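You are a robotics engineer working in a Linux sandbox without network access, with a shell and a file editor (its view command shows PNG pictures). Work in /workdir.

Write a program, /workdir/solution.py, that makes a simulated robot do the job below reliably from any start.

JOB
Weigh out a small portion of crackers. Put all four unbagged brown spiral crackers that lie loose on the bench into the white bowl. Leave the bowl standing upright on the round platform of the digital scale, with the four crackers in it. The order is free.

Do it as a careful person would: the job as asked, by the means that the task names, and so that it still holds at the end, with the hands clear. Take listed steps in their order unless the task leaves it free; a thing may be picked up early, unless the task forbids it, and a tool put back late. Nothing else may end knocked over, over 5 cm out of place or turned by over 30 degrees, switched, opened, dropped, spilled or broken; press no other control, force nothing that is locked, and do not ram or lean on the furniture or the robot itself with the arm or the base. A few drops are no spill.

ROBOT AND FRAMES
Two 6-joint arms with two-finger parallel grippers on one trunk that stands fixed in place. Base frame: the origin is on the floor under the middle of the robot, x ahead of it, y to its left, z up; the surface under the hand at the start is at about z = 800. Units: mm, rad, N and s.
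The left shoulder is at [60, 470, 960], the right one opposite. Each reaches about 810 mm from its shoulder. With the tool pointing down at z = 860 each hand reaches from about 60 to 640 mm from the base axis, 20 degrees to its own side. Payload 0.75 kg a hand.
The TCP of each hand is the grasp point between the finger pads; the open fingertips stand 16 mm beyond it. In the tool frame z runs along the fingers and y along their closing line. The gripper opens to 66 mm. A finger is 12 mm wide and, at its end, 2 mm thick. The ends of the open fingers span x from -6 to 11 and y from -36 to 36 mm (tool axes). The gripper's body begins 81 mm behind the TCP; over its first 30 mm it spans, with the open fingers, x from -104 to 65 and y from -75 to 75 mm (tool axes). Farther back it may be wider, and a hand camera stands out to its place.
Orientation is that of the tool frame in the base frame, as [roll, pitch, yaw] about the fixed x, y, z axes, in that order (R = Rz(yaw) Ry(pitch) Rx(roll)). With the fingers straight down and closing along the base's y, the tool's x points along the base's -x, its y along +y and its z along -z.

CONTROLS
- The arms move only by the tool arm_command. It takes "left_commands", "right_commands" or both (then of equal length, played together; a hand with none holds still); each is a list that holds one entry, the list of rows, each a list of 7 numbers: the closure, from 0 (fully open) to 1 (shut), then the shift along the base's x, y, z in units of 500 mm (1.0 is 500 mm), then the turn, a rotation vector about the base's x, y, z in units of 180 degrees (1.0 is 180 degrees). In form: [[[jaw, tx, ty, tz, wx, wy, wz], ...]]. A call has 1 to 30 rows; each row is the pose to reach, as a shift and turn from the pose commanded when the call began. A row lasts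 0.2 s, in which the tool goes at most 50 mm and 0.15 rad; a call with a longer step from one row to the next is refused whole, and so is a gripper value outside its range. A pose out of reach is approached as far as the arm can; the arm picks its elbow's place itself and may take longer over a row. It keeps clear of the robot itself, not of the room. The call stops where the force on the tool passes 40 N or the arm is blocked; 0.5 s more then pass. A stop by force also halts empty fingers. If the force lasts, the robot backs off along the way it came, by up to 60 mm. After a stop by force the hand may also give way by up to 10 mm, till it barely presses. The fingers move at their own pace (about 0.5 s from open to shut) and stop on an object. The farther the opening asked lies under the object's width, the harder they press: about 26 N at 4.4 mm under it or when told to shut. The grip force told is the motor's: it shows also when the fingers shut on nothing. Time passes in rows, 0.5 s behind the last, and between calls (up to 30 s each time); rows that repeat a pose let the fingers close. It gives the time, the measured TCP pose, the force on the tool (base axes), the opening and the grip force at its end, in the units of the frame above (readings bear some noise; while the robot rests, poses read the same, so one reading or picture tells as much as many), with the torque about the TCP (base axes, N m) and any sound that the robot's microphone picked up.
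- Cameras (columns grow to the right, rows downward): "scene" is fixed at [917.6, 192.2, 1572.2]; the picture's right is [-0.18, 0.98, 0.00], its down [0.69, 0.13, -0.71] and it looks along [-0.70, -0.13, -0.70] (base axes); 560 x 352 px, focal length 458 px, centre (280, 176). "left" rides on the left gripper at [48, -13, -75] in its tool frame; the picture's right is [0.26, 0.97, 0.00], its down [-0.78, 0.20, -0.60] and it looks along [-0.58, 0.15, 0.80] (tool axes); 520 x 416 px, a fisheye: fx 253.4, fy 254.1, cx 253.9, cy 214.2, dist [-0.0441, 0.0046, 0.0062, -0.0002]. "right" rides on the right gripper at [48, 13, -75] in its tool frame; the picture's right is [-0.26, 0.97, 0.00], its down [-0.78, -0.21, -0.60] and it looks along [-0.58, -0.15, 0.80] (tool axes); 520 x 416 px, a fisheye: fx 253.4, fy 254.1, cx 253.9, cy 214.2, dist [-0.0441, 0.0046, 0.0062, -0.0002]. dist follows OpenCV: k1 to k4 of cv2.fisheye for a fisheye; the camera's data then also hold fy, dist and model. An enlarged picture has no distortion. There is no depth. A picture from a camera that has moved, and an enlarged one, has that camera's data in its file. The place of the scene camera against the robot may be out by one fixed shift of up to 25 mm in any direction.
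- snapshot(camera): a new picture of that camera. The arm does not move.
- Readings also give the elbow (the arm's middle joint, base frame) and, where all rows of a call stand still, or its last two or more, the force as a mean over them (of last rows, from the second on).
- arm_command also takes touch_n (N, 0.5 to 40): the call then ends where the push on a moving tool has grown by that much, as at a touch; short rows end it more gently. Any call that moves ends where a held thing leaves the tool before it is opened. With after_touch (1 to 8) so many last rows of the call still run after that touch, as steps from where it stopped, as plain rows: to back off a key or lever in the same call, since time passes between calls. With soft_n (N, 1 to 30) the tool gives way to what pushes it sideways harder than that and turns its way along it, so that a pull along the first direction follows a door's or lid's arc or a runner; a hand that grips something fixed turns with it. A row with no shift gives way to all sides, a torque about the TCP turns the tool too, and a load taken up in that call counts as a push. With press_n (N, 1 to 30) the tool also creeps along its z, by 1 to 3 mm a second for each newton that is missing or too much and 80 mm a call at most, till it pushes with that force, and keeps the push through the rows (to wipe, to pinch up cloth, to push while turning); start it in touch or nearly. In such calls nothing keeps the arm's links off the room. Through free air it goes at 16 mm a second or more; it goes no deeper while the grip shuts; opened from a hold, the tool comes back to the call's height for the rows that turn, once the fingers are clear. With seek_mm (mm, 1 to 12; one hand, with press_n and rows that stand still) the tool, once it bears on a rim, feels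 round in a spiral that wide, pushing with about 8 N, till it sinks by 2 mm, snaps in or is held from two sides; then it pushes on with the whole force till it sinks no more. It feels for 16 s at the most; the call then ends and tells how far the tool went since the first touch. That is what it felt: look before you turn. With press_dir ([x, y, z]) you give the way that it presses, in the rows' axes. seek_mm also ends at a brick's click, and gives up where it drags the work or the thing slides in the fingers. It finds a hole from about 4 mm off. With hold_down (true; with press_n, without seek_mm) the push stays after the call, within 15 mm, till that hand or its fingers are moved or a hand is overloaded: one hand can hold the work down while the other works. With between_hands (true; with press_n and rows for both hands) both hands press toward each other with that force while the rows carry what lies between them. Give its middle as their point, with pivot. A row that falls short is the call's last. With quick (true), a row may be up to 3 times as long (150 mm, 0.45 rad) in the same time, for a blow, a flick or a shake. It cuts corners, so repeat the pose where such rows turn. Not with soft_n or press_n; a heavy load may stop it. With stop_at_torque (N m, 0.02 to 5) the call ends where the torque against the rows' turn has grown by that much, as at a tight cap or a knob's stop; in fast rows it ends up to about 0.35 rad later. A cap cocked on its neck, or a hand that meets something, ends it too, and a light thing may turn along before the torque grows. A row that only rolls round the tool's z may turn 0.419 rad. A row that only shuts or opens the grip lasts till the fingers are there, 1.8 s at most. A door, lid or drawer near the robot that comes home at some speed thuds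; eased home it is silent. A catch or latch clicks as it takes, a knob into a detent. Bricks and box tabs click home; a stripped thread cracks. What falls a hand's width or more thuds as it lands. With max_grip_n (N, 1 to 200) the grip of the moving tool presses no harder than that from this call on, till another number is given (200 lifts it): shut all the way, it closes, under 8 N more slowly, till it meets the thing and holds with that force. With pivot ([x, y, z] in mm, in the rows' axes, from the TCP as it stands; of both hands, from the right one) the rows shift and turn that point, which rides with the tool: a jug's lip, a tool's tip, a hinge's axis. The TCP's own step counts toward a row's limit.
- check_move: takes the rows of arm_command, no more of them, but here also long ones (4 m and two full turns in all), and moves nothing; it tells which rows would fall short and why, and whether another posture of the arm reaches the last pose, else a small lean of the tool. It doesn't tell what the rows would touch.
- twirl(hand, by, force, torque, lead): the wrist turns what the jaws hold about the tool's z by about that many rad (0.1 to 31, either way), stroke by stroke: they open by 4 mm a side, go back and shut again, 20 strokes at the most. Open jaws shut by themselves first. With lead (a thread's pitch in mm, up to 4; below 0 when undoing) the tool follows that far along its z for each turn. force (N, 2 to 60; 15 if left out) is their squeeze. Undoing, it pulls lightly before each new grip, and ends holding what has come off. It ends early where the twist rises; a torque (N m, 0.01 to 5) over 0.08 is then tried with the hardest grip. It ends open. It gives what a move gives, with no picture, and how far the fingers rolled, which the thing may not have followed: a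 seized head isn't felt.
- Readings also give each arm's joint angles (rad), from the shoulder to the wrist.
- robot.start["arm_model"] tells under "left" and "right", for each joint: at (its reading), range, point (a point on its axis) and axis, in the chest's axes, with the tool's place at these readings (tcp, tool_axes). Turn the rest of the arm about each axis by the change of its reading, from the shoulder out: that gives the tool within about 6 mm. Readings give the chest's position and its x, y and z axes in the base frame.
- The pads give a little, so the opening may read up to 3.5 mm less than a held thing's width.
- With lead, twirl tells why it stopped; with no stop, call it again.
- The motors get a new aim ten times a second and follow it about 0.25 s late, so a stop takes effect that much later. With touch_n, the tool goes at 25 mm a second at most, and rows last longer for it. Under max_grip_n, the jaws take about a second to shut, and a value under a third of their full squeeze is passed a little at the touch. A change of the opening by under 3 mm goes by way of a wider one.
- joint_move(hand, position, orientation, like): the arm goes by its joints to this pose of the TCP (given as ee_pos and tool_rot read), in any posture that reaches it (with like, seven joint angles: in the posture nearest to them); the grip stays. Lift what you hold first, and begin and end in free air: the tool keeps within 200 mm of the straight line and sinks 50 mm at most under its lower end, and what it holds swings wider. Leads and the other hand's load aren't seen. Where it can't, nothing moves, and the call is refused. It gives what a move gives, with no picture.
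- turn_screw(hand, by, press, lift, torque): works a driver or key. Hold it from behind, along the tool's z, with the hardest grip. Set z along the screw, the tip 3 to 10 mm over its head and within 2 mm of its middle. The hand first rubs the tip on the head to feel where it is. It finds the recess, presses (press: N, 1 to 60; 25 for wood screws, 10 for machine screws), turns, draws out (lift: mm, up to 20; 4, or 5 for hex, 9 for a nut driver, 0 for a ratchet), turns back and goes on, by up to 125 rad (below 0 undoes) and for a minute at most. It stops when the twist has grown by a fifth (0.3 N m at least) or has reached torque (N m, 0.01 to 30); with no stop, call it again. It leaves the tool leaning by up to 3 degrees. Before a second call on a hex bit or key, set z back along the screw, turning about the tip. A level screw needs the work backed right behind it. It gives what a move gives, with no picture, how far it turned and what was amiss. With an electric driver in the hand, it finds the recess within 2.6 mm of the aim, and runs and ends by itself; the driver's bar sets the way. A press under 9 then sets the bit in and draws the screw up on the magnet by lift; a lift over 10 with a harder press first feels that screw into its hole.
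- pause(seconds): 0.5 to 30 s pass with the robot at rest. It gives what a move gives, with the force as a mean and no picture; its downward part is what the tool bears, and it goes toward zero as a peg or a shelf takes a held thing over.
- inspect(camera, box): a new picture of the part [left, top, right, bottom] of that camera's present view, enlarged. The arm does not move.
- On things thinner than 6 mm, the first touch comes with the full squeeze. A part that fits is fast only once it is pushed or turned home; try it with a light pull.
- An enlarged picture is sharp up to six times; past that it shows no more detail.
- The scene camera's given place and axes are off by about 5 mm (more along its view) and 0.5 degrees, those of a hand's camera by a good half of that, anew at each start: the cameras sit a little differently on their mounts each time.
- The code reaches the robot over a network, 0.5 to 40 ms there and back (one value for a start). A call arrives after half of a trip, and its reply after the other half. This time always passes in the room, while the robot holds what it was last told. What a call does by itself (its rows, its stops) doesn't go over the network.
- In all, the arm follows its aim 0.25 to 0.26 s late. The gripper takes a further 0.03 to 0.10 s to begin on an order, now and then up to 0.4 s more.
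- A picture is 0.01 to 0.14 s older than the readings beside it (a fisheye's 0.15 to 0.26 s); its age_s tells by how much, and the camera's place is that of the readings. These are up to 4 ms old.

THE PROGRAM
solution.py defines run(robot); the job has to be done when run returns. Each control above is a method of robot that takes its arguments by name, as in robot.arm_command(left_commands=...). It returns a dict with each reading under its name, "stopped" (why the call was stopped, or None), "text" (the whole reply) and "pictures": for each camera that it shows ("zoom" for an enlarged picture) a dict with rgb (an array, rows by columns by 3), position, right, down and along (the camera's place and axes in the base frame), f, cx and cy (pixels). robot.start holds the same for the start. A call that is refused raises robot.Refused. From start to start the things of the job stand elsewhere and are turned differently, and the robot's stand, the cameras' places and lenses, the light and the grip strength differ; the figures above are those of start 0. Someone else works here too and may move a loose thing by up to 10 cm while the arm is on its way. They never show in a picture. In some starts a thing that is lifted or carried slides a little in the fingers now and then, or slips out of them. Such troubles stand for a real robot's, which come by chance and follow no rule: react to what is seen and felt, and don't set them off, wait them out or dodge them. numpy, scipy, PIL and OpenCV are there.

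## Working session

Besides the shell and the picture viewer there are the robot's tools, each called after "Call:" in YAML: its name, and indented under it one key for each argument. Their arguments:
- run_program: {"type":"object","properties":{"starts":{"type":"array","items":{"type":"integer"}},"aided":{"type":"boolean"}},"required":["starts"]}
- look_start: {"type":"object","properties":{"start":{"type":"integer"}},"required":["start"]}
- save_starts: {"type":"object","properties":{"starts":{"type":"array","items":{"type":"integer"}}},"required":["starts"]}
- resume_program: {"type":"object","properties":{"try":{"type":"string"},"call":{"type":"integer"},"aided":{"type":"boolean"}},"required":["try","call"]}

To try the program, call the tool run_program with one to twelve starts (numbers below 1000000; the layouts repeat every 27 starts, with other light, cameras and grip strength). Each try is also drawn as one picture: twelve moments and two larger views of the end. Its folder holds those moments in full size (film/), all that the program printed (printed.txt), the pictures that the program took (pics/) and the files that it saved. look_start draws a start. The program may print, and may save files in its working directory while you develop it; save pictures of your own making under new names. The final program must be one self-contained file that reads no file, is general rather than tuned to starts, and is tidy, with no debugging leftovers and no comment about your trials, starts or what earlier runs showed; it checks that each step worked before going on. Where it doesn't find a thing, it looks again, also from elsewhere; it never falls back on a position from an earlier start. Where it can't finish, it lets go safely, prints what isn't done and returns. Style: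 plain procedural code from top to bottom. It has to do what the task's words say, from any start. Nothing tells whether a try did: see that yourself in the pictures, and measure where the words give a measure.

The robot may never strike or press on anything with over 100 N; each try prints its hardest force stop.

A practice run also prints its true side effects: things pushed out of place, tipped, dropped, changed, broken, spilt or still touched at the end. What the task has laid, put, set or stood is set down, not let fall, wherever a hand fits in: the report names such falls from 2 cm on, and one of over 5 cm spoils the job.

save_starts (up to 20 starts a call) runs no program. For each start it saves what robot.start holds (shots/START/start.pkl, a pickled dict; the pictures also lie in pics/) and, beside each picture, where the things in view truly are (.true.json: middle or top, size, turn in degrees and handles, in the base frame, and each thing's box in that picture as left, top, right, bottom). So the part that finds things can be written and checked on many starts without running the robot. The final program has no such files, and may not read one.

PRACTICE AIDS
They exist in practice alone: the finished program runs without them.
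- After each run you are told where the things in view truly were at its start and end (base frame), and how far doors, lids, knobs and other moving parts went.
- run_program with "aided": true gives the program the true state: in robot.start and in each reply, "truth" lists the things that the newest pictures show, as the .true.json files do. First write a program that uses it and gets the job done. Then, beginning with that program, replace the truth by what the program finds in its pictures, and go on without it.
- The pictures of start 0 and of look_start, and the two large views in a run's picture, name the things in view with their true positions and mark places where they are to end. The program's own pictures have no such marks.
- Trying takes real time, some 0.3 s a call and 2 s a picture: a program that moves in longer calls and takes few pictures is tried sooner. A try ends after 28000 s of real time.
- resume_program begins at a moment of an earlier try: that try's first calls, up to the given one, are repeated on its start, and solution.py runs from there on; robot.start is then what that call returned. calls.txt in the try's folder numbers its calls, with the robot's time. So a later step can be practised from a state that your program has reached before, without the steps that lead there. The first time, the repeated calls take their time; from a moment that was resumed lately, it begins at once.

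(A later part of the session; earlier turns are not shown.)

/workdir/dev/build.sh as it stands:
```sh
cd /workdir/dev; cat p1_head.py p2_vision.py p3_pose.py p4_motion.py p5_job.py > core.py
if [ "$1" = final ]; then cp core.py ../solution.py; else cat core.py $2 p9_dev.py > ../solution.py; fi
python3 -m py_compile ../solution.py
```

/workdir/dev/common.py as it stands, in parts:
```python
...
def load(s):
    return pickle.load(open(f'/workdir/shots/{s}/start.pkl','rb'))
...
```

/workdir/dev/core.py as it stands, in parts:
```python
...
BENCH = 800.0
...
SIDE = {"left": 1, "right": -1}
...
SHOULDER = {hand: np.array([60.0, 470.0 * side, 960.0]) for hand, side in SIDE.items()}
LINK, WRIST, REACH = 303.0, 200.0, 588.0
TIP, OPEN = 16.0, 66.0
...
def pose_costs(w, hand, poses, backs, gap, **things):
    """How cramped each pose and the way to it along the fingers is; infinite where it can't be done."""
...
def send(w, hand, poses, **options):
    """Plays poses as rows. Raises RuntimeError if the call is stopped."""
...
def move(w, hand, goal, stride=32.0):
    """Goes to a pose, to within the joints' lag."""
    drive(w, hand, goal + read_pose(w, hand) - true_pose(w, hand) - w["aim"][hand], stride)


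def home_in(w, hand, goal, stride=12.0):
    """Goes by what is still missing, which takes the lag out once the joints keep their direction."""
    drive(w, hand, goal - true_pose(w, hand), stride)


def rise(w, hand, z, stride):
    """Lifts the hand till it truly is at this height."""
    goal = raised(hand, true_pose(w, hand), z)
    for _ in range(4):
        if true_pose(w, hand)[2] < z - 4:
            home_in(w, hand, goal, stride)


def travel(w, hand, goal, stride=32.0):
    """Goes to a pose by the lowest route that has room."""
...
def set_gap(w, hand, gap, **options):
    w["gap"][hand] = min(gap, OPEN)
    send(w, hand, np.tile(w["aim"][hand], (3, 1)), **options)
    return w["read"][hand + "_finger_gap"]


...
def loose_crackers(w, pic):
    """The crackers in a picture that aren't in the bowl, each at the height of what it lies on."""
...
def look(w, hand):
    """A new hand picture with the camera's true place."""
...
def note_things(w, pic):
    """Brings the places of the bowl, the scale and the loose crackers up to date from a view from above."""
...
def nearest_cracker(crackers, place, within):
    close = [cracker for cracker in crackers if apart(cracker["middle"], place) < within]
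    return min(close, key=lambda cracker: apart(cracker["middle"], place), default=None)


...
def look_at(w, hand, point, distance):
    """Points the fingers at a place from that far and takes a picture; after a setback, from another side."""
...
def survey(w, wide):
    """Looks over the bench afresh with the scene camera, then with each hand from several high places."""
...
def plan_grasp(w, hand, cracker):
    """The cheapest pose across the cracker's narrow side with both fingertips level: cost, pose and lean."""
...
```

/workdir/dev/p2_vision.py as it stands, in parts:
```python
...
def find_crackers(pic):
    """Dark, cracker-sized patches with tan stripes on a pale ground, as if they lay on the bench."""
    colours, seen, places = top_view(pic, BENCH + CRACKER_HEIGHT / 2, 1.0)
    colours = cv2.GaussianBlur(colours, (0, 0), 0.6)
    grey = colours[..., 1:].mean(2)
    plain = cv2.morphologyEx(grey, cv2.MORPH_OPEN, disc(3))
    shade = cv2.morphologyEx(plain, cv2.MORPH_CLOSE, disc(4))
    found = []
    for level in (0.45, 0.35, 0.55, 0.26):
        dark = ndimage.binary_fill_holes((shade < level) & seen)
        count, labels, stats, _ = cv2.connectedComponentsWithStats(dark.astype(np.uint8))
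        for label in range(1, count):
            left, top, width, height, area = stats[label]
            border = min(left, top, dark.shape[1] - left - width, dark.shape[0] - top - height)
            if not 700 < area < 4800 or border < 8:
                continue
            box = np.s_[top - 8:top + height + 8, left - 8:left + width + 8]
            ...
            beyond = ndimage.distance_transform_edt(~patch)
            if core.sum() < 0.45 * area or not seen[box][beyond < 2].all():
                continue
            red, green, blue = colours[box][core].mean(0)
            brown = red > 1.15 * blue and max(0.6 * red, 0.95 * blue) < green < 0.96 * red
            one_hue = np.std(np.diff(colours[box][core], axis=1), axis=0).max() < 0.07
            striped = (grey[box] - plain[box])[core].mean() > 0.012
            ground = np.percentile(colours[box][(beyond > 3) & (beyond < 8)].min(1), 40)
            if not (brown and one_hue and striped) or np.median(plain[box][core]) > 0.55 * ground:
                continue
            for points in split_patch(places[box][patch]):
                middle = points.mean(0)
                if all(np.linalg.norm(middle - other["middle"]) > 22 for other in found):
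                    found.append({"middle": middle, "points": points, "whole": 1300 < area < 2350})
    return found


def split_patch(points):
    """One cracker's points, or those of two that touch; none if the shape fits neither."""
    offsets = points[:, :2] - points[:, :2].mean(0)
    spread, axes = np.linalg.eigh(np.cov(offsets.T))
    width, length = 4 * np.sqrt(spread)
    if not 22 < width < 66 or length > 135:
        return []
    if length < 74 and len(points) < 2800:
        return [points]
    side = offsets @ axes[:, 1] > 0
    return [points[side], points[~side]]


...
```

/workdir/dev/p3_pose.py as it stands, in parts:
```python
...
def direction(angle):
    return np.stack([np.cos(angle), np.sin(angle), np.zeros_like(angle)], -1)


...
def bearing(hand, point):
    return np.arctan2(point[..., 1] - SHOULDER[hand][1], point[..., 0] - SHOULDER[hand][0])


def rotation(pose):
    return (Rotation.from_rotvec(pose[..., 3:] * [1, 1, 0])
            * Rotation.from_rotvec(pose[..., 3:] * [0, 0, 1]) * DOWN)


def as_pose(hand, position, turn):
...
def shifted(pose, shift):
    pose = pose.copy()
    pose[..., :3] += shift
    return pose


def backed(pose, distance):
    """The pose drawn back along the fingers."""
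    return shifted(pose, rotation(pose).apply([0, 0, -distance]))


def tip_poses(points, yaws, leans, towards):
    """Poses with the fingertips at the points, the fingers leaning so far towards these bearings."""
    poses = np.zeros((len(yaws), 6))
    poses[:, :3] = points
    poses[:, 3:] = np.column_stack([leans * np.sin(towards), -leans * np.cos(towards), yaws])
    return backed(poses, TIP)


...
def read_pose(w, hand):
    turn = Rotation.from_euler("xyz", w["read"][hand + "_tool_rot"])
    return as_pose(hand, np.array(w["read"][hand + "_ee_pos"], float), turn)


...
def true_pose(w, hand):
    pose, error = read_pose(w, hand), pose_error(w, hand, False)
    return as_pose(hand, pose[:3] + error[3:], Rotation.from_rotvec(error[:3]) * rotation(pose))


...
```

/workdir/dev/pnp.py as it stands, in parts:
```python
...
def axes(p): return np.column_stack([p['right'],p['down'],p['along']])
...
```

```bash
cd /workdir/dev; python3 - <<'E'
s=open('p2_vision.py').read()
s=s.replace("for level in (0.45, 0.35, 0.55, 0.26):","for level in (0.45, 0.35, 0.55, 0.28):")
s=s.replace("""            if not (brown and one_hue and striped) or np.median(plain[box][core]) > 0.55 * ground:
""","""            stands_out = ground > max(0.42, 2.2 * np.median(plain[box][core]))
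            if not (brown and one_hue and striped and stands_out):
""")
s=s.replace("""    side = offsets @ axes[:, 1] > 0
    return [points[side], points[~side]]""","""    side = offsets @ axes[:, 1] > 0
    return [points[side], points[~side]] if len(points) > 2500 else []""")
open('p2_vision.py','w').write(s)
s=open('p3_pose.py').read()
s=s.replace('''def tip_poses(''','''def swung(hand, pose, angle):
    """The pose after the shoulder alone has raised the arm by this angle."""
    turn = Rotation.from_rotvec(angle * direction(bearing(hand, backed(pose, WRIST)) - np.pi / 2))
    return as_pose(hand, SHOULDER[hand] + turn.apply(pose[:3] - SHOULDER[hand]), turn * rotation(pose))


def tip_poses(''')
open('p3_pose.py','w').write(s)
E
cat > x1.py <<'E'


def touch_only(w, hand, goal):
    for height in (14, 7):
        home_in(w, hand, shifted(goal, [0, 0, height]), 5.0)
    lags, frictions = [read_pose(w, hand)[2] - w["aim"][hand][2]], []
    while true_pose(w, hand)[2] > goal[2] - 14 and len(lags) < 45:
        send(w, hand, np.tile(shifted(w["aim"][hand], [0, 0, -1.5]), (3, 1)))
        lags.append(read_pose(w, hand)[2] - w["aim"][hand][2])
        force = w["read"].get(hand + "_mean force", w["read"][hand + "_wrist_force"])[2]
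        friction = max(np.median(frictions), 5.5) if frictions else 8.5
        if lags[-1] - min(lags[-4:]) > 1.2 and force > friction + 3.5:
            return True
        if lags[-1] - lags[-2] < 0.4:
            frictions.append(force)

def rolled(hand, pose, a):
    return as_pose(hand, pose[:3], Rotation.from_rotvec(direction(pose[5]) * a) * rotation(pose))

def next_step(w):
    survey(w, False)
    for hand in SIDE:
        cracker = min(w["loose"], key=lambda c: plan_grasp(w, hand, c)[0])
        place = cracker["middle"]
        cracker = nearest_cracker(note_things(w, look_at(w, hand, place, 160)), place, 40)
        cost, grasp, lean = plan_grasp(w, hand, cracker)
        travel(w, hand, backed(grasp, 80))
        place = cracker["middle"]
        for back in (55, 25):
            home_in(w, hand, backed(grasp, back))
            pic = look(w, hand)
            seen = nearest_cracker(loose_crackers(w, pic), place, 40) or {"middle": place}
            grasp, place = shifted(grasp, seen["middle"] - place), seen["middle"]
        for tilt in (6, -6, 3, -3, 0):
            g = shifted(rolled(hand, grasp, np.radians(tilt)), [0, 0, abs(tilt) * .6])
            move(w, hand, shifted(g, [0, 0, 45]))
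            touch_only(w, hand, g)
            p = true_pose(w, hand)
            print("TILT", hand, tilt, round(np.degrees(rotation(p).apply([0, 1, 0])[2]), 2), round(p[2], 1))
        w["robot"].snapshot(camera=hand)
        for k in range(10):
            send(w, hand, np.tile(swung(hand, w["aim"][hand], np.radians(0.3)), (3, 1)))
            w["robot"].snapshot(camera=hand)
        move(w, hand, backed(grasp, 100))
    return False
E
sh build.sh dev x1.py
```

```text
(no output)
```

Call:
run_program:
  starts: [4,2,5,6]
  aided: true

```text
start 4: the program ran to its end; ended at 190 s after 172 calls; force stops 0; side effects: none; picture: runs/012_start4/film.png
truly, at the start (base frame, mm): spiral cracker middle [467.0, -99.0, 802.0], turned -127.0 degrees; weighing bowl middle [332.0, -54.0, 828.0], turned 95.0 degrees; spiral cracker middle [314.0, -245.0, 803.0], turned -104.0 degrees; spiral cracker middle [385.0, -175.0, 803.0], turned -173.0 degrees; spiral cracker middle [454.0, 416.0, 803.0], turned 52.0 degrees; round scale platform middle [480.0, 170.0, 831.0], turned -90.0 degrees; tare key middle [380.0, 128.0, 826.0], slid to -0.0 (shut 0.0, open 2.0); power key middle [380.0, 151.0, 826.0], slid to -0.0 (shut 0.0, open 2.0); bucket lid middle [472.0, -472.0, 981.0], turned -90.0 degrees; see-through lid middle [563.0, -291.0, 806.0], turned -42.0 degrees; digital scale middle [450.0, 170.0, 814.0], turned -90.0 degrees; round flowered jar middle [469.0, -468.0, 886.0], turned 110.0 degrees; zip bag bundle middle [697.0, -109.0, 806.0], turned -91.0 degrees; zip bag middle [713.0, -111.0, 813.0]; zip bag middle [719.0, -112.0, 813.0]; zip bag middle [722.0, -106.0, 812.0]
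truly, at the end (base frame, mm): spiral cracker middle [467.0, -99.0, 802.0], turned -127.0 degrees; weighing bowl middle [332.0, -54.0, 828.0], turned 95.0 degrees; spiral cracker middle [314.0, -245.0, 803.0], turned -104.0 degrees; spiral cracker middle [385.0, -175.0, 803.0], turned -173.0 degrees; spiral cracker middle [454.0, 416.0, 803.0], turned 52.0 degrees; round scale platform middle [480.0, 170.0, 831.0], turned -90.0 degrees; bucket lid middle [472.0, -472.0, 981.0], turned -90.0 degrees; round flowered jar middle [469.0, -468.0, 886.0], turned 110.0 degrees; power key middle [380.0, 151.0, 826.0], slid to -0.0 (shut 0.0, open 2.0); tare key middle [380.0, 128.0, 826.0], slid to -0.0 (shut 0.0, open 2.0); digital scale middle [450.0, 170.0, 814.0], turned -90.0 degrees; see-through lid middle [563.0, -291.0, 806.0], turned -42.0 degrees
truly, parts that move: tare key slides from 0 (shut) to 2 (open) mm: -0 at the start, -0 to -0 on the way, -0 at the end; power key slides from 0 (shut) to 2 (open) mm: -0 at the start, -0 to -0 on the way, -0 at the end; tape roll turns from 0 (shut) to 360 (open) degrees: 0 at the start, 0 to 0 on the way, 0 at the end

start 2: the program ran to its end; ended at 181 s after 165 calls; force stops 0; side effects: none; picture: runs/012_start2/film.png
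truly, at the start (base frame, mm): spiral cracker middle [499.0, -81.0, 802.0], turned 158.0 degrees; weighing bowl middle [319.0, 4.0, 828.0], turned 71.0 degrees; spiral cracker middle [305.0, -169.0, 803.0], turned -36.0 degrees; spiral cracker middle [318.0, -259.0, 803.0], turned 76.0 degrees; spiral cracker middle [467.0, 345.0, 803.0], turned -56.0 degrees; round scale platform middle [480.0, 170.0, 831.0], turned -90.0 degrees; tare key middle [380.0, 128.0, 826.0], slid to -0.0 (shut 0.0, open 2.0); power key middle [380.0, 151.0, 826.0], slid to -0.0 (shut 0.0, open 2.0); digital scale middle [450.0, 170.0, 814.0], turned -90.0 degrees; bucket lid middle [472.0, -472.0, 981.0], turned -90.0 degrees
truly, at the end (base frame, mm): spiral cracker middle [499.0, -81.0, 802.0], turned 158.0 degrees; weighing bowl middle [319.0, 4.0, 828.0], turned 71.0 degrees; spiral cracker middle [305.0, -169.0, 803.0], turned -36.0 degrees; spiral cracker middle [318.0, -259.0, 803.0], turned 76.0 degrees; spiral cracker middle [467.0, 345.0, 803.0], turned -56.0 degrees; round scale platform middle [480.0, 170.0, 831.0], turned -90.0 degrees; bucket lid middle [472.0, -472.0, 981.0], turned -90.0 degrees; round flowered jar middle [469.0, -468.0, 886.0], turned 110.0 degrees; power key middle [380.0, 151.0, 826.0], slid to -0.0 (shut 0.0, open 2.0); tare key middle [380.0, 128.0, 826.0], slid to -0.0 (shut 0.0, open 2.0); digital scale middle [450.0, 170.0, 814.0], turned -90.0 degrees; see-through lid middle [563.0, -291.0, 806.0], turned -42.0 degrees
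truly, parts that move: tare key slides from 0 (shut) to 2 (open) mm: -0 at the start, -0 to -0 on the way, -0 at the end; power key slides from 0 (shut) to 2 (open) mm: -0 at the start, -0 to -0 on the way, -0 at the end; tape roll turns from 0 (shut) to 360 (open) degrees: 0 at the start, 0 to 0 on the way, 0 at the end

start 5: the program ran to its end; ended at 222 s after 199 calls; force stops 0; side effects: none; picture: runs/012_start5/film.png
truly, at the start (base frame, mm): spiral cracker middle [467.0, -174.0, 802.0], turned 75.0 degrees; weighing bowl middle [425.0, -46.0, 828.0], turned 95.0 degrees; spiral cracker middle [378.0, -205.0, 803.0], turned 94.0 degrees; spiral cracker middle [277.0, -222.0, 803.0], turned 172.0 degrees; spiral cracker middle [431.0, 238.0, 803.0], turned 92.0 degrees; round scale platform middle [480.0, 120.0, 831.0], turned -90.0 degrees; tare key middle [380.0, 78.0, 826.0], slid to -0.0 (shut 0.0, open 2.0); power key middle [380.0, 101.0, 826.0], slid to -0.0 (shut 0.0, open 2.0); digital scale middle [450.0, 120.0, 814.0], turned -90.0 degrees; label bowl middle [673.0, 193.0, 822.0], turned -90.0 degrees; see-through lid middle [563.0, -341.0, 806.0], turned -42.0 degrees; bucket lid middle [472.0, -522.0, 981.0], turned -90.0 degrees; snack label middle [677.0, 191.0, 810.0], turned -112.0 degrees; tape dispenser middle [723.0, 94.0, 822.0], turned -86.0 degrees; tape roll middle [738.0, 95.0, 833.0], turned to 0.0 degrees (shut 0.0, open 360.0); round flowered jar middle [469.0, -518.0, 886.0], turned 110.0 degrees
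truly, at the end (base frame, mm): spiral cracker middle [467.0, -174.0, 802.0], turned 75.0 degrees; weighing bowl middle [425.0, -46.0, 828.0], turned 95.0 degrees; spiral cracker middle [378.0, -205.0, 803.0], turned 94.0 degrees; spiral cracker middle [277.0, -222.0, 803.0], turned 172.0 degrees; spiral cracker middle [431.0, 238.0, 803.0], turned 92.0 degrees; round scale platform middle [480.0, 120.0, 831.0], turned -90.0 degrees; bucket lid middle [472.0, -522.0, 981.0], turned -90.0 degrees; round flowered jar middle [469.0, -518.0, 886.0], turned 110.0 degrees; see-through lid middle [563.0, -341.0, 806.0], turned -42.0 degrees; power key middle [380.0, 101.0, 826.0], slid to -0.0 (shut 0.0, open 2.0)
truly, parts that move: tare key slides from 0 (shut) to 2 (open) mm: -0 at the start, -0 to -0 on the way, -0 at the end; power key slides from 0 (shut) to 2 (open) mm: -0 at the start, -0 to -0 on the way, -0 at the end; tape roll turns from 0 (shut) to 360 (open) degrees: 0 at the start, 0 to 0 on the way, 0 at the end

start 6: the program ran to its end; ended at 150 s after 138 calls; force stops 0; side effects: none; picture: runs/012_start6/film.png
truly, at the start (base frame, mm): spiral cracker middle [490.0, -3.0, 802.0], turned -116.0 degrees; weighing bowl middle [360.0, 0.0, 828.0], turned -90.0 degrees; spiral cracker middle [266.0, -125.0, 803.0], turned -65.0 degrees; spiral cracker middle [278.0, -218.0, 803.0], turned 53.0 degrees; spiral cracker middle [355.0, 346.0, 803.0], turned -103.0 degrees; round scale platform middle [480.0, 170.0, 831.0], turned -90.0 degrees; tare key middle [380.0, 128.0, 826.0], slid to -0.0 (shut 0.0, open 2.0); power key middle [380.0, 151.0, 826.0], slid to -0.0 (shut 0.0, open 2.0); digital scale middle [450.0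, 170.0, 814.0], turned -90.0 degrees; see-through lid middle [563.0, -291.0, 806.0], turned -42.0 degrees; bucket lid middle [472.0, -472.0, 981.0], turned -90.0 degrees; round flowered jar middle [469.0, -468.0, 886.0], turned 110.0 degrees; zip bag bundle middle [697.0, -109.0, 806.0], turned -91.0 degrees; zip bag middle [713.0, -111.0, 813.0]
truly, at the end (base frame, mm): spiral cracker middle [490.0, -3.0, 802.0], turned -116.0 degrees; weighing bowl middle [360.0, 0.0, 828.0], turned -90.0 degrees; spiral cracker middle [266.0, -125.0, 803.0], turned -65.0 degrees; spiral cracker middle [278.0, -218.0, 803.0], turned 53.0 degrees; spiral cracker middle [355.0, 346.0, 803.0], turned -103.0 degrees; round scale platform middle [480.0, 170.0, 831.0], turned -90.0 degrees; bucket lid middle [472.0, -472.0, 981.0], turned -90.0 degrees; round flowered jar middle [469.0, -468.0, 886.0], turned 110.0 degrees; power key middle [380.0, 151.0, 826.0], slid to -0.0 (shut 0.0, open 2.0); tare key middle [380.0, 128.0, 826.0], slid to -0.0 (shut 0.0, open 2.0); digital scale middle [450.0, 170.0, 814.0], turned -90.0 degrees; see-through lid middle [563.0, -291.0, 806.0], turned -42.0 degrees
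truly, parts that move: tare key slides from 0 (shut) to 2 (open) mm: -0 at the start, -0 to -0 on the way, -0 at the end; power key slides from 0 (shut) to 2 (open) mm: -0 at the start, -0 to -0 on the way, -0 at the end
```

```bash
cd /workdir/dev; for s in 4 2 5 6; do grep TILT ../runs/012_start$s/printed.txt | awk '{printf "%s %s:%s  ", substr($2,1,1), $4, $5; if ($3==0) print ""}'; done
cat > t_x1.py <<'E'
import pickle,sys,numpy as np,cv2
np.set_printoptions(suppress=True,precision=1,linewidth=200)
for s in (4,2,5,6):
    L=pickle.load(open(f'/workdir/runs/012_start{s}/log.pkl','rb'))
    for h in ('left','right'):
        idx=[i for i,(k,a,R) in enumerate(L) if k=='snapshot' and a['camera']==h]
        # run of 11 snapshots 2 apart
        st=[i for i in idx if all(i+2*k in idx for k in range(11))][-1]
        z=[];F=[];c=[]
        for k in range(11):
            R=L[st+2*k-1][2]; im=L[st+2*k][2]['pictures'][h]['rgb'].astype(np.float32).mean(2)
            z.append(R[h+'_ee_pos'][2]); F.append(R[h+'_mean force'][2])
            p=im[130:260,200:320]
            if k==0: p0=p
            c.append(cv2.phaseCorrelate(p0.copy(),p.copy(),cv2.createHanningWindow(p.shape[::-1],cv2.CV_32F))[0][1])
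        print(s,h[0],'dz',np.array(z)-z[0]); print('    F ',np.array(F)); print('    px',np.array(c))
E
python3 t_x1.py
```

```text
l 5.38:819.7  l -5.82:819.4  l 2.85:817.8  l -3.08:817.7  l -0.47:816.1  
r 5.6:817.7  r -5.99:818.7  r 2.83:816.1  r -3.26:816.8  r -0.0:815.2  
l 6.26:819.0  l -5.56:819.3  l 3.31:817.1  l -2.51:817.4  l 0.77:815.8  
r 6.06:821.4  r -6.0:822.0  r 3.14:819.3  r -3.05:820.4  r 0.19:818.8  
l 6.3:820.9  l -5.73:822.0  l 3.63:819.4  l -2.01:819.9  l 0.65:818.4  
r 5.74:818.6  r -6.4:819.3  r 2.85:816.9  r -3.83:817.6  r -0.43:815.3  
l 6.63:827.8  l -5.68:828.8  l 3.46:826.0  l -2.68:827.1  l 0.71:825.1  
r 6.1:821.7  r -5.9:820.5  r 3.03:819.7  r -3.17:818.9  r -0.13:818.1  
4 l dz [ 0.  -0.1 -0.1 -0.1 -0.1  0.   0.   0.1  0.2  0.3  1.8]
    F  [11.3  8.8  8.4  5.   5.8  1.9  0.9 -4.2 -4.6 -6.7 -9.1]
    px [ 0.5  0.5  0.4  0.5  0.6  0.6  0.5  0.4  0.2  0.  -1.5]
4 r dz [ 0.  -0.1 -0.1  0.   0.1  0.   0.1  0.3  1.3  2.9  4.3]
    F  [14.9 11.4  5.1  2.7  0.6 -1.9 -5.9 -8.2 -6.2 -8.1 -8.7]
    px [  0.5   0.4   0.3  -0.1  -1.   -2.3  -2.8  -1.8  -5.1  -8.4 -12.4]
2 l dz [0.  0.1 0.2 0.1 0.2 0.1 0.4 0.6 0.8 1.1 4.2]
    F  [10.6  6.4  3.1  3.7  0.3 -0.5 -3.8 -5.  -5.5 -7.5 -6.9]
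    px [ 0.5  0.5  0.7  0.7  0.5 -1.9 -0.5 -0.1 -1.1 -0.9 -8. ]
2 r dz [ 0.   0.  -0.1 -0.1 -0.2 -0.2 -0.2  0.   1.   1.5  3.5]
    F  [12.7 10.3  6.6  6.3  4.9  0.2 -0.1 -5.4 -6.2 -9.3 -7. ]
    px [  0.5   0.4   0.4   0.4   0.4   0.2  -0.3  -1.1  -5.5  -5.7 -10.4]
5 l dz [ 0.   0.  -0.1  0.   0.2  0.3  0.4  0.6  0.8  1.   1.3]
    F  [10.1  7.7  9.   4.5  0.8 -0.2 -3.3 -4.  -6.7 -5.6 -8.5]
    px [ 0.5  0.3  0.3  0.3  0.3 -0.2 -0.2 -2.9 -2.7 -4.2 -4.4]
5 r dz [ 0.  -0.1  0.   0.   0.   0.   0.5  0.7  0.9  1.2  4.1]
    F  [ 9.2  8.6  3.6  3.4  0.5  0.5 -2.8 -3.5 -5.4 -6.5 -6.3]
    px [  0.5   0.5   0.4   0.   -0.   -0.1  -0.9  -2.   -4.1  -4.8 -10.3]
6 l dz [0.  0.  0.  0.  0.  0.1 0.1 0.2 0.2 0.4 2.9]
    F  [18.1 13.6 11.9  9.9  7.2  2.5  1.4 -2.4 -5.6 -8.2 -6.5]
    px [ 0.5  0.4  0.5  0.6  0.3  0.2  0.6  0.8  0.5 -0.1 -5.8]
6 r dz [0.  0.  0.  0.  0.1 0.1 0.1 0.2 0.3 1.6 4.2]
    F  [15.5 10.6  9.2  4.8  2.8  2.8 -1.7 -4.8 -8.8 -8.7 -6.6]
    px [ 0.5  0.3  0.4  0.7  0.3  0.4  0.4 -1.8 -1.6 -3.5 -9.6]
```

```bash
cd /workdir/dev; sed -n '1,/frictions.append/p' x1.py > x2.py; cat >> x2.py <<'E'

def push(w, hand):
    return w["read"].get(hand + "_mean force", w["read"][hand + "_wrist_force"])[2]

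def unload(w, hand, to):
    z = read_pose(w, hand)[2]
    for _ in range(6):
        if push(w, hand) > to + 1.5 and read_pose(w, hand)[2] < z + 0.4:
            send(w, hand, np.tile(swung(hand, w["aim"][hand], min(0.0016 * (push(w, hand) - to), 0.02)), (3, 1)))

def trial(w, hand, place, to, grip, lean, ahead):
    cracker = nearest_cracker(note_things(w, look_at(w, hand, place, 120)), place, 90)
    if cracker is None: print("TRIAL lost"); return
    cost, grasp, lean0 = plan_grasp(w, hand, cracker)
    if not np.isfinite(cost): return
    yaw = grasp[5]
    point = backed(grasp, -TIP)[:3] + direction(yaw) * (ahead - np.clip(15 * lean0, -4, 4))
    point[2] = BENCH + 6 * abs(np.sin(lean))
    g = tip_poses(point, np.array([yaw]), np.array([lean]), np.array([yaw]))
    if not pose_costs(w, hand, g, [1, 40, 80], OPEN)[0] < 12:
        lean = lean0; point[2] = BENCH + 6 * abs(np.sin(lean))
        g = tip_poses(point, np.array([yaw]), np.array([lean]), np.array([yaw]))
    grasp = g[0]
    travel(w, hand, backed(grasp, 70))
    place = cracker["middle"]
    home_in(w, hand, backed(grasp, 30))
    seen = nearest_cracker(loose_crackers(w, look(w, hand)), place, 40) or {"middle": place}
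    grasp, place = shifted(grasp, seen["middle"] - place), seen["middle"]
    width = np.ptp(cracker["points"] @ direction(yaw + np.pi / 2))
    touch_only(w, hand, grasp)
    t0 = true_pose(w, hand)
    unload(w, hand, to)
    t1, f = true_pose(w, hand), push(w, hand)
    try:
        g1 = set_gap(w, hand, 0, max_grip_n=grip); n = w["robot"].n
        t2 = true_pose(w, hand)
        rise(w, hand, t0[2] + 22, 10.0)
        g2 = set_gap(w, hand, 0)
        print(f"TRIAL {n} {hand[0]} to {to} grip {grip} lean {np.degrees(lean):.0f} ahead {ahead} | touch {t0[2]-grasp[2]:.1f} up {t1[2]-t0[2]:.1f} F {f:.1f} side {(t2-t1)[:3] @ direction(yaw+np.pi/2):.1f} dz {t2[2]-t1[2]:.1f} | w {width:.0f} gap {g1} {g2} {w['read'][hand+'_finger_force']}", "OK" if g2 > 25 else "FAIL")
        if g2 > 25:
            home_in(w, hand, shifted(t0, [0, 0, 8])); home_in(w, hand, shifted(t0, [0, 0, 5])); home_in(w, hand, shifted(t0, [0, 0, 1]))
    except RuntimeError as e:
        print(f"TRIAL {w['robot'].n} {hand[0]} to {to} grip {grip} lean {np.degrees(lean):.0f} ahead {ahead} STOP", str(e)[:70])
    set_gap(w, hand, OPEN)
    move(w, hand, backed(true_pose(w, hand), 80))
    return place

def next_step(w):
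    survey(w, False)
    rng = np.random.default_rng(int(abs(w["robot"].start["left_ee_pos"][0]) * 10))
    for cracker in list(w["loose"]):
        hand = "left" if cracker["middle"][1] > 100 else "right"
        place = cracker["middle"]
        for v in VARIANTS(rng):
            if place is not None: place = trial(w, hand, place, *v)
    return False

def VARIANTS(rng):
    V = [(-1, 12, 0, 0), (-4.5, 12, 0, 0), (-4.5, 7, 0, 0), (-4.5, 20, 0, 0), (-4.5, 12, 0, 8), (-4.5, 12, 0, -8), (-4.5, 12, 0.45, 4), (-4.5, 12, -0.45, -4)]
    return V
E
sh build.sh dev x2.py
```

```text
(no output)
```

Call:
run_program:
  starts: [4,2,6]
  aided: true

```text
start 4: the program ran to its end; ended at 1033 s after 776 calls; force stops 0; side effects: none; picture: runs/013_start4/film.png
truly, at the start (base frame, mm): spiral cracker middle [467.0, -99.0, 802.0], turned -127.0 degrees; weighing bowl middle [332.0, -54.0, 828.0], turned 95.0 degrees; spiral cracker middle [314.0, -245.0, 803.0], turned -104.0 degrees; spiral cracker middle [385.0, -175.0, 803.0], turned -173.0 degrees; spiral cracker middle [454.0, 416.0, 803.0], turned 52.0 degrees; round scale platform middle [480.0, 170.0, 831.0], turned -90.0 degrees; tare key middle [380.0, 128.0, 826.0], slid to -0.0 (shut 0.0, open 2.0); power key middle [380.0, 151.0, 826.0], slid to -0.0 (shut 0.0, open 2.0); bucket lid middle [472.0, -472.0, 981.0], turned -90.0 degrees; see-through lid middle [563.0, -291.0, 806.0], turned -42.0 degrees; digital scale middle [450.0, 170.0, 814.0], turned -90.0 degrees; round flowered jar middle [469.0, -468.0, 886.0], turned 110.0 degrees; zip bag bundle middle [697.0, -109.0, 806.0], turned -91.0 degrees; zip bag middle [713.0, -111.0, 813.0]; zip bag middle [719.0, -112.0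, 813.0]; zip bag middle [722.0, -106.0, 812.0]
truly, at the end (base frame, mm): spiral cracker middle [453.0, -159.0, 802.0], turned -36.0 degrees; weighing bowl middle [332.0, -54.0, 828.0], turned 95.0 degrees; spiral cracker middle [328.0, -265.0, 803.0], turned -61.0 degrees; spiral cracker middle [406.0, -182.0, 803.0], turned -170.0 degrees; spiral cracker middle [491.0, 334.0, 803.0], turned 149.0 degrees; round scale platform middle [480.0, 170.0, 831.0], turned -90.0 degrees; bucket lid middle [472.0, -472.0, 981.0], turned -90.0 degrees; round flowered jar middle [469.0, -468.0, 886.0], turned 110.0 degrees; power key middle [380.0, 151.0, 826.0], slid to -0.0 (shut 0.0, open 2.0); tare key middle [380.0, 128.0, 826.0], slid to -0.0 (shut 0.0, open 2.0); digital scale middle [450.0, 170.0, 814.0], turned -90.0 degrees; see-through lid middle [563.0, -291.0, 806.0], turned -42.0 degrees
truly, parts that move: tare key slides from 0 (shut) to 2 (open) mm: -0 at the start, -0 to -0 on the way, -0 at the end; power key slides from 0 (shut) to 2 (open) mm: -0 at the start, -0 to -0 on the way, -0 at the end; tape roll turns from 0 (shut) to 360 (open) degrees: 0 at the start, 0 to 0 on the way, 0 at the end

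start 2: the program ran to its end; ended at 1077 s after 760 calls; force stops 0; side effects: none; picture: runs/013_start2/film.png
truly, at the start (base frame, mm): spiral cracker middle [499.0, -81.0, 802.0], turned 158.0 degrees; weighing bowl middle [319.0, 4.0, 828.0], turned 71.0 degrees; spiral cracker middle [305.0, -169.0, 803.0], turned -36.0 degrees; spiral cracker middle [318.0, -259.0, 803.0], turned 76.0 degrees; spiral cracker middle [467.0, 345.0, 803.0], turned -56.0 degrees; round scale platform middle [480.0, 170.0, 831.0], turned -90.0 degrees; tare key middle [380.0, 128.0, 826.0], slid to -0.0 (shut 0.0, open 2.0); power key middle [380.0, 151.0, 826.0], slid to -0.0 (shut 0.0, open 2.0); digital scale middle [450.0, 170.0, 814.0], turned -90.0 degrees; bucket lid middle [472.0, -472.0, 981.0], turned -90.0 degrees
truly, at the end (base frame, mm): spiral cracker middle [538.0, -59.0, 802.0], turned -164.0 degrees; weighing bowl middle [319.0, 4.0, 828.0], turned 71.0 degrees; spiral cracker middle [331.0, -155.0, 803.0], turned 3.0 degrees; spiral cracker middle [304.0, -268.0, 803.0], turned 118.0 degrees; spiral cracker middle [402.0, 318.0, 803.0], turned 102.0 degrees; round scale platform middle [480.0, 170.0, 831.0], turned -90.0 degrees; bucket lid middle [472.0, -472.0, 981.0], turned -90.0 degrees; round flowered jar middle [469.0, -468.0, 886.0], turned 110.0 degrees; power key middle [380.0, 151.0, 826.0], slid to -0.0 (shut 0.0, open 2.0); tare key middle [380.0, 128.0, 826.0], slid to -0.0 (shut 0.0, open 2.0); digital scale middle [450.0, 170.0, 814.0], turned -90.0 degrees; see-through lid middle [563.0, -291.0, 806.0], turned -42.0 degrees
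truly, parts that move: tare key slides from 0 (shut) to 2 (open) mm: -0 at the start, -0 to -0 on the way, -0 at the end; power key slides from 0 (shut) to 2 (open) mm: -0 at the start, -0 to -0 on the way, -0 at the end; tape roll turns from 0 (shut) to 360 (open) degrees: 0 at the start, 0 to 0 on the way, 0 at the end; left stock cupboard door turns from 0 (shut) to 108 (open) degrees: 0 at the start, 0 to 0 on the way, 0 at the end

start 6: the program ran to its end; ended at 942 s after 687 calls; force stops 2, the hardest at 40 N; side effects: none; picture: runs/013_start6/film.png
truly, at the start (base frame, mm): spiral cracker middle [490.0, -3.0, 802.0], turned -116.0 degrees; weighing bowl middle [360.0, 0.0, 828.0], turned -90.0 degrees; spiral cracker middle [266.0, -125.0, 803.0], turned -65.0 degrees; spiral cracker middle [278.0, -218.0, 803.0], turned 53.0 degrees; spiral cracker middle [355.0, 346.0, 803.0], turned -103.0 degrees; round scale platform middle [480.0, 170.0, 831.0], turned -90.0 degrees; tare key middle [380.0, 128.0, 826.0], slid to -0.0 (shut 0.0, open 2.0); power key middle [380.0, 151.0, 826.0], slid to -0.0 (shut 0.0, open 2.0); digital scale middle [450.0, 170.0, 814.0], turned -90.0 degrees; see-through lid middle [563.0, -291.0, 806.0], turned -42.0 degrees; bucket lid middle [472.0, -472.0, 981.0], turned -90.0 degrees; round flowered jar middle [469.0, -468.0, 886.0], turned 110.0 degrees; zip bag bundle middle [697.0, -109.0, 806.0], turned -91.0 degrees; zip bag middle [713.0, -111.0, 813.0]
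truly, at the end (base frame, mm): spiral cracker middle [503.0, 47.0, 802.0], turned -116.0 degrees; weighing bowl middle [360.0, 0.0, 828.0], turned -90.0 degrees; spiral cracker middle [275.0, -150.0, 803.0], turned -66.0 degrees; spiral cracker middle [242.0, -248.0, 803.0], turned 115.0 degrees; spiral cracker middle [283.0, 392.0, 803.0], turned -103.0 degrees; round scale platform middle [480.0, 170.0, 831.0], turned -90.0 degrees; bucket lid middle [472.0, -472.0, 981.0], turned -90.0 degrees; round flowered jar middle [469.0, -468.0, 886.0], turned 110.0 degrees; power key middle [380.0, 151.0, 826.0], slid to -0.0 (shut 0.0, open 2.0); tare key middle [380.0, 128.0, 826.0], slid to -0.0 (shut 0.0, open 2.0); digital scale middle [450.0, 170.0, 814.0], turned -90.0 degrees; see-through lid middle [563.0, -291.0, 806.0], turned -42.0 degrees
truly, parts that move: tare key slides from 0 (shut) to 2 (open) mm: -0 at the start, -0 to -0 on the way, -0 at the end; power key slides from 0 (shut) to 2 (open) mm: -0 at the start, -0 to -0 on the way, -0 at the end; tape roll turns from 0 (shut) to 360 (open) degrees: 0 at the start, 0 to 0 on the way, 0 at the end
```

```bash
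cd /workdir/runs; for s in 4 2 6; do echo == $s; grep -E 'TRIAL|Setb|CRASH' 013_start$s/printed.txt | cut -c7-150; done
```

```text
== 4
35 r to -1 grip 12 lean 0 ahead 0 | touch -1.6 up -0.2 F -0.2 side 0.0 dz 0.1 | w 37 gap 34.8 34.8 10.1 OK
61 r to -4.5 grip 12 lean 0 ahead 0 | touch -1.3 up 0.2 F -3.6 side -0.2 dz 0.2 | w 37 gap 34.8 34.8 9.6 OK
86 r to -4.5 grip 7 lean 0 ahead 0 | touch -1.1 up 0.1 F -3.9 side -0.2 dz 0.4 | w 37 gap 35.1 35.1 7.6 OK
113 r to -4.5 grip 20 lean 0 ahead 0 | touch -0.8 up 0.1 F -4.6 side -0.1 dz 0.2 | w 37 gap 34.0 34.0 18.9 OK
139 r to -4.5 grip 12 lean 0 ahead 8 | touch -1.8 up 0.1 F -4.5 side 0.3 dz 0.2 | w 37 gap 33.5 33.5 9.8 OK
162 r to -4.5 grip 12 lean 0 ahead -8 | touch 1.0 up -0.2 F -4.0 side -0.3 dz -0.1 | w 37 gap 35.1 35.1 9.3 OK
185 r to -4.5 grip 12 lean -0 ahead 4 | touch -0.3 up 0.3 F -4.0 side 0.0 dz 0.3 | w 37 gap 34.3 34.3 9.9 OK
207 r to -4.5 grip 12 lean -0 ahead -4 | touch 1.1 up 0.5 F -5.7 side -0.2 dz 0.5 | w 37 gap 34.0 34.0 9.9 OK
233 r to -1 grip 12 lean 0 ahead 0 | touch -2.3 up -0.3 F -3.0 side 0.5 dz 0.9 | w 47 gap 36.2 36.2 9.4 OK
260 r to -4.5 grip 12 lean 0 ahead 0 | touch -5.4 up 0.0 F -3.8 side 0.8 dz 0.3 | w 45 gap 44.6 44.6 10.0 OK
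292 r to -4.5 grip 7 lean 0 ahead 0 | touch -5.6 up 0.1 F -6.1 side 0.2 dz 0.7 | w 45 gap 44.6 44.6 9.6 OK
320 r to -4.5 grip 20 lean 0 ahead 0 | touch -5.9 up 0.3 F -4.7 side 0.4 dz -0.2 | w 44 gap 39.4 39.4 18.6 OK
350 r to -4.5 grip 12 lean 0 ahead 8 | touch -6.3 up 0.3 F -4.9 side 0.8 dz 0.6 | w 44 gap 41.6 41.6 9.6 OK
380 r to -4.5 grip 12 lean 0 ahead -8 | touch -7.5 up -0.0 F -3.4 side 0.9 dz 0.4 | w 44 gap 38.9 38.9 9.4 OK
409 r to -4.5 grip 12 lean 26 ahead 4 | touch -2.0 up 0.3 F -4.7 side 0.8 dz 4.6 | w 44 gap 0.0 0.0 8.0 FAIL
437 r to -4.5 grip 12 lean -26 ahead -4 | touch -5.6 up -0.1 F -3.1 side 0.2 dz 0.6 | w 43 gap 39.7 39.7 9.6 OK
465 r to -1 grip 12 lean 0 ahead 0 | touch -5.4 up -0.1 F -1.7 side 0.1 dz 0.4 | w 40 gap 38.3 38.3 10.0 OK
494 r to -4.5 grip 12 lean 0 ahead 0 | touch -6.1 up -0.1 F -3.3 side -0.2 dz 0.8 | w 43 gap 41.9 41.9 9.7 OK
526 r to -4.5 grip 7 lean 0 ahead 0 | touch -6.0 up 0.3 F -3.5 side 0.3 dz 0.5 | w 42 gap 42.4 42.4 4.2 OK
557 r to -4.5 grip 20 lean 0 ahead 0 | touch -6.7 up 1.4 F -5.2 side -0.7 dz 0.6 | w 42 gap 0.0 0.0 2.0 FAIL
lost
584 l to -1 grip 12 lean 0 ahead 0 | touch -0.4 up 0.2 F -2.4 side -0.0 dz 0.2 | w 40 gap 35.4 35.4 10.0 OK
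610 l to -4.5 grip 12 lean 0 ahead 0 | touch -0.2 up 0.2 F -6.3 side -0.8 dz 0.4 | w 39 gap 36.7 36.7 9.4 OK
637 l to -4.5 grip 7 lean 0 ahead 0 | touch -3.1 up 0.1 F -4.5 side 0.3 dz 0.7 | w 39 gap 0.0 0.0 0.0 FAIL
661 l to -4.5 grip 20 lean 0 ahead 0 | touch -3.0 up 0.2 F -4.8 side 0.1 dz 0.3 | w 38 gap 34.8 34.8 18.4 OK
686 l to -4.5 grip 12 lean 0 ahead 8 | touch -1.1 up 0.2 F -4.1 side -0.3 dz 0.4 | w 39 gap 40.5 40.5 10.4 OK
710 l to -4.5 grip 12 lean 0 ahead -8 | touch -0.5 up 0.1 F -6.0 side 1.3 dz 0.5 | w 39 gap 0.0 0.0 26.1 FAIL
734 l to -4.5 grip 12 lean 26 ahead 4 STOP stopped in row 3 (left hand): the held thing left the tool; the comman
767 l to -4.5 grip 12 lean -26 ahead -4 | touch -2.2 up 0.1 F -4.9 side -0.1 dz 0.6 | w 39 gap 36.2 36.2 9.6 OK
== 2
33 r to -1 grip 12 lean 0 ahead 0 | touch -0.2 up 0.0 F -0.6 side 0.8 dz -0.2 | w 37 gap 33.9 33.9 10.0 OK
57 r to -4.5 grip 12 lean 0 ahead 0 | touch 0.5 up 0.1 F -6.8 side 0.8 dz 0.6 | w 36 gap 33.9 33.9 10.2 OK
80 r to -4.5 grip 7 lean 0 ahead 0 | touch 0.9 up 0.1 F -6.0 side 0.8 dz 0.4 | w 37 gap 33.9 33.9 8.6 OK
105 r to -4.5 grip 20 lean 0 ahead 0 | touch 0.3 up -0.0 F -6.1 side 1.0 dz 1.0 | w 36 gap 33.9 33.9 19.4 OK
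132 r to -4.5 grip 12 lean 0 ahead 8 STOP stopped in row 4 (right hand): the held thing left the tool; the comma
151 r to -4.5 grip 12 lean 0 ahead -8 | touch -1.1 up -0.1 F -5.8 side 0.2 dz 0.3 | w 36 gap 29.8 29.8 9.8 OK
179 r to -4.5 grip 12 lean 26 ahead 4 | touch -1.8 up 0.1 F -5.0 side -1.8 dz 1.2 | w 35 gap 0.0 0.0 25.8 FAIL
203 r to -4.5 grip 12 lean -26 ahead -4 | touch -3.6 up -0.2 F -3.1 side 0.4 dz 0.6 | w 36 gap 33.9 33.9 9.8 OK
224 r to -1 grip 12 lean 0 ahead 0 | touch 4.1 up -0.3 F -3.3 side -1.4 dz 3.3 | w 43 gap 33.9 0.0 11.5 FAIL
243 r to -4.5 grip 12 lean 0 ahead 0 | touch 4.5 up -0.2 F -4.9 side -0.8 dz 4.4 | w 43 gap 0.0 0.0 11.8 FAIL
261 r to -4.5 grip 7 lean 0 ahead 0 | touch 4.0 up -0.1 F -4.6 side -0.7 dz 3.1 | w 43 gap 31.5 0.0 11.1 FAIL
279 r to -4.5 grip 20 lean 0 ahead 0 | touch 3.6 up -0.5 F -3.0 side -2.0 dz 4.6 | w 43 gap 0.0 0.0 10.0 FAIL
297 r to -4.5 grip 12 lean 0 ahead 8 | touch 3.2 up -0.1 F -4.6 side -0.1 dz 0.2 | w 43 gap 38.7 38.6 9.5 OK
318 r to -4.5 grip 12 lean 0 ahead -8 | touch 5.5 up 0.5 F -5.5 side -0.9 dz 2.9 | w 43 gap 0.0 0.0 0.2 FAIL
337 r to -4.5 grip 12 lean -0 ahead 4 | touch 4.8 up -0.2 F -7.0 side -0.0 dz 0.3 | w 43 gap 40.2 40.0 9.5 OK
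358 r to -4.5 grip 12 lean -26 ahead -4 STOP stopped in row 3 (right hand): the held thing left the tool; the comma
376 r to -1 grip 12 lean 5 ahead 0 | touch -0.1 up 1.0 F -2.3 side 1.8 dz 1.9 | w 41 gap 0.0 0.0 25.3 FAIL
400 r to -4.5 grip 12 lean 5 ahead 0 | touch -0.8 up 2.2 F -4.7 side -0.6 dz -0.6 | w 40 gap 39.0 39.0 9.1 OK
425 r to -4.5 grip 7 lean 5 ahead 0 | touch -1.5 up 0.3 F -3.7 side 0.1 dz 0.8 | w 39 gap 39.2 39.2 8.5 OK
455 r to -4.5 grip 20 lean 5 ahead 0 | touch -2.6 up 0.6 F -4.8 side -0.4 dz 0.2 | w 39 gap 38.9 38.9 18.8 OK
482 r to -4.5 grip 12 lean 5 ahead 8 | touch -1.0 up -0.3 F -3.6 side 0.0 dz 0.9 | w 39 gap 38.1 38.1 9.6 OK
510 r to -4.5 grip 12 lean 5 ahead -8 | touch -1.7 up -0.1 F -3.2 side 0.8 dz 1.3 | w 38 gap 0.0 0.0 0.1 FAIL
537 r to -4.5 grip 12 lean 26 ahead 4 | touch -3.2 up -0.1 F -3.3 side 0.4 dz 0.4 | w 39 gap 39.0 39.0 9.7 OK
566 r to -4.5 grip 12 lean 14 ahead -4 | touch -1.6 up 2.6 F -5.0 side -0.5 dz 1.6 | w 39 gap 0.3 0.3 0.0 FAIL
588 l to -1 grip 12 lean 0 ahead 0 | touch 1.5 up 0.2 F -0.5 side 0.3 dz 0.6 | w 39 gap 34.2 34.2 9.7 OK
613 l to -4.5 grip 12 lean 0 ahead 0 | touch 1.0 up 0.2 F -3.9 side 0.2 dz 0.7 | w 39 gap 0.5 0.5 0.0 FAIL
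635 l to -4.5 grip 7 lean 0 ahead 0 | touch -0.2 up 0.3 F -5.1 side 0.0 dz 0.4 | w 40 gap 36.5 36.5 8.1 OK
659 l to -4.5 grip 20 lean 0 ahead 0 | touch 0.7 up 0.3 F -5.6 side 0.0 dz 0.4 | w 41 gap 37.9 37.9 19.1 OK
682 l to -4.5 grip 12 lean 0 ahead 8 | touch 1.4 up 0.2 F -5.3 side -0.0 dz 0.4 | w 41 gap 35.5 35.5 9.4 OK
706 l to -4.5 grip 12 lean 0 ahead -8 | touch 1.8 up 0.0 F -3.9 side 0.1 dz 1.0 | w 41 gap 0.0 0.0 25.7 FAIL
724 l to -4.5 grip 12 lean 26 ahead 4 | touch 3.9 up 0.4 F -3.5 side 2.7 dz 4.9 | w 40 gap 0.0 0.0 0.1 FAIL
751 l to -4.5 grip 12 lean -26 ahead -4 | touch -2.7 up -0.1 F -4.6 side -0.0 dz 0.5 | w 40 gap 34.6 34.6 9.8 OK
== 6
33 r to -1 grip 12 lean 0 ahead 0 | touch 0.9 up 0.1 F -2.2 side -0.5 dz -0.3 | w 36 gap 34.8 34.8 11.7 OK
58 r to -4.5 grip 12 lean 0 ahead 0 | touch 2.1 up 0.2 F -5.3 side 0.1 dz 0.4 | w 35 gap 34.3 34.3 11.2 OK
81 r to -4.5 grip 7 lean 0 ahead 0 | touch 3.0 up 0.3 F -5.5 side -0.3 dz 0.3 | w 36 gap 34.1 34.1 5.8 OK
103 r to -4.5 grip 20 lean 0 ahead 0 | touch 2.8 up 0.2 F -3.4 side 0.1 dz 0.2 | w 37 gap 34.3 34.3 18.5 OK
126 r to -4.5 grip 12 lean 0 ahead 8 | touch 2.6 up 0.1 F -4.8 side 0.2 dz 0.3 | w 36 gap 33.8 33.8 11.1 OK
147 r to -4.5 grip 12 lean 0 ahead -8 | touch 3.8 up 0.2 F -3.2 side -1.6 dz 3.7 | w 36 gap 0.0 0.0 9.7 FAIL
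166 r to -4.5 grip 12 lean 26 ahead 4 | touch 3.8 up 0.4 F -3.8 side 0.1 dz -0.1 | w 36 gap 33.8 33.8 12.0 OK
196 r to -4.5 grip 12 lean -26 ahead -4 STOP stopped in row 3 (right hand): the held thing left the tool; the comma
213 r to -1 grip 12 lean 0 ahead 0 | touch 0.7 up -0.0 F -1.0 side -0.6 dz -0.2 | w 42 gap 44.4 44.4 11.7 OK
236 r to -4.5 grip 12 lean 0 ahead 0 | touch 1.2 up 0.1 F -3.4 side 0.3 dz 0.2 | w 43 gap 40.3 40.3 10.1 OK
258 r to -4.5 grip 7 lean 0 ahead 0 | touch 1.2 up 0.1 F -4.7 side 0.0 dz 0.3 | w 44 gap 40.3 40.3 7.1 OK
281 r to -4.5 grip 20 lean 0 ahead 0 | touch 1.3 up 0.1 F -4.2 side 0.2 dz -0.1 | w 43 gap 39.8 39.8 18.7 OK
304 r to -4.5 grip 12 lean 0 ahead 8 | touch 2.4 up -0.2 F -4.8 side 0.7 dz -0.0 | w 43 gap 38.6 38.6 11.5 OK
325 r to -4.5 grip 12 lean 0 ahead -8 | touch 2.8 up 0.1 F -4.3 side -2.5 dz 4.5 | w 44 gap 0.0 0.0 14.5 FAIL
343 r to -4.5 grip 12 lean 26 ahead 4 | touch 4.8 up -0.1 F -8.3 side -3.6 dz 5.8 | w 43 gap 0.0 0.0 8.7 FAIL
lost
369 r to -1 grip 12 lean 28 ahead 0 | touch 2.8 up 0.4 F -1.1 side -0.8 dz 4.1 | w 45 gap 0.0 0.0 5.5 FAIL
394 r to -4.5 grip 12 lean 23 ahead 0 STOP stopped in row 1 (right hand): the held thing left the tool; the comma
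415 r to -4.5 grip 7 lean 28 ahead 0 | touch 4.5 up 1.2 F -3.0 side -0.6 dz 6.2 | w 43 gap 0.0 0.0 13.2 FAIL
439 r to -4.5 grip 20 lean 28 ahead 0 | touch 2.7 up 0.8 F -3.6 side 0.2 dz 0.2 | w 43 gap 0.0 0.0 2.8 FAIL
465 r to -4.5 grip 12 lean 32 ahead 8 STOP stopped in row 3 (right hand): the force on the tool passed its limit 
484 r to -4.5 grip 12 lean 32 ahead -8 STOP stopped in row 1 (right hand): the held thing left the tool; the comma
508 r to -4.5 grip 12 lean 37 ahead 4 STOP stopped in row 3 (right hand): the force on the tool passed its limit 
533 r to -4.5 grip 12 lean 32 ahead -4 | touch 2.6 up 0.8 F -1.6 side 0.0 dz 2.3 | w 44 gap 0.0 0.0 0.1 FAIL
551 l to -1 grip 12 lean 0 ahead 0 | touch 8.2 up 0.1 F -2.9 side 1.4 dz 0.0 | w 37 gap 35.0 35.0 10.8 OK
569 l to -4.5 grip 12 lean 0 ahead 0 | touch 8.8 up 0.3 F -3.0 side 2.2 dz 4.9 | w 38 gap 0.0 0.0 0.1 FAIL
586 l to -4.5 grip 7 lean 0 ahead 0 | touch 9.5 up 1.4 F -5.7 side 0.8 dz 2.9 | w 38 gap 30.7 0.0 0.1 FAIL
603 l to -4.5 grip 20 lean 0 ahead 0 | touch 9.7 up 0.4 F -5.7 side 0.9 dz 5.4 | w 38 gap 0.0 0.0 18.9 FAIL
621 l to -4.5 grip 12 lean 0 ahead 8 | touch 7.0 up 0.2 F -5.0 side 0.3 dz 0.3 | w 38 gap 33.8 33.8 10.4 OK
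640 l to -4.5 grip 12 lean 0 ahead -8 | touch 6.5 up 0.0 F -5.7 side -0.5 dz 0.3 | w 38 gap 38.2 38.2 11.5 OK
659 l to -4.5 grip 12 lean -0 ahead 4 | touch 6.6 up 0.3 F -3.5 side 0.3 dz 0.2 | w 38 gap 33.8 33.8 11.4 OK
682 l to -4.5 grip 12 lean -26 ahead -4 | touch 5.7 up -0.1 F -4.9 side -0.2 dz 0.9 | w 39 gap 0.0 0.0 5.0 FAIL
```

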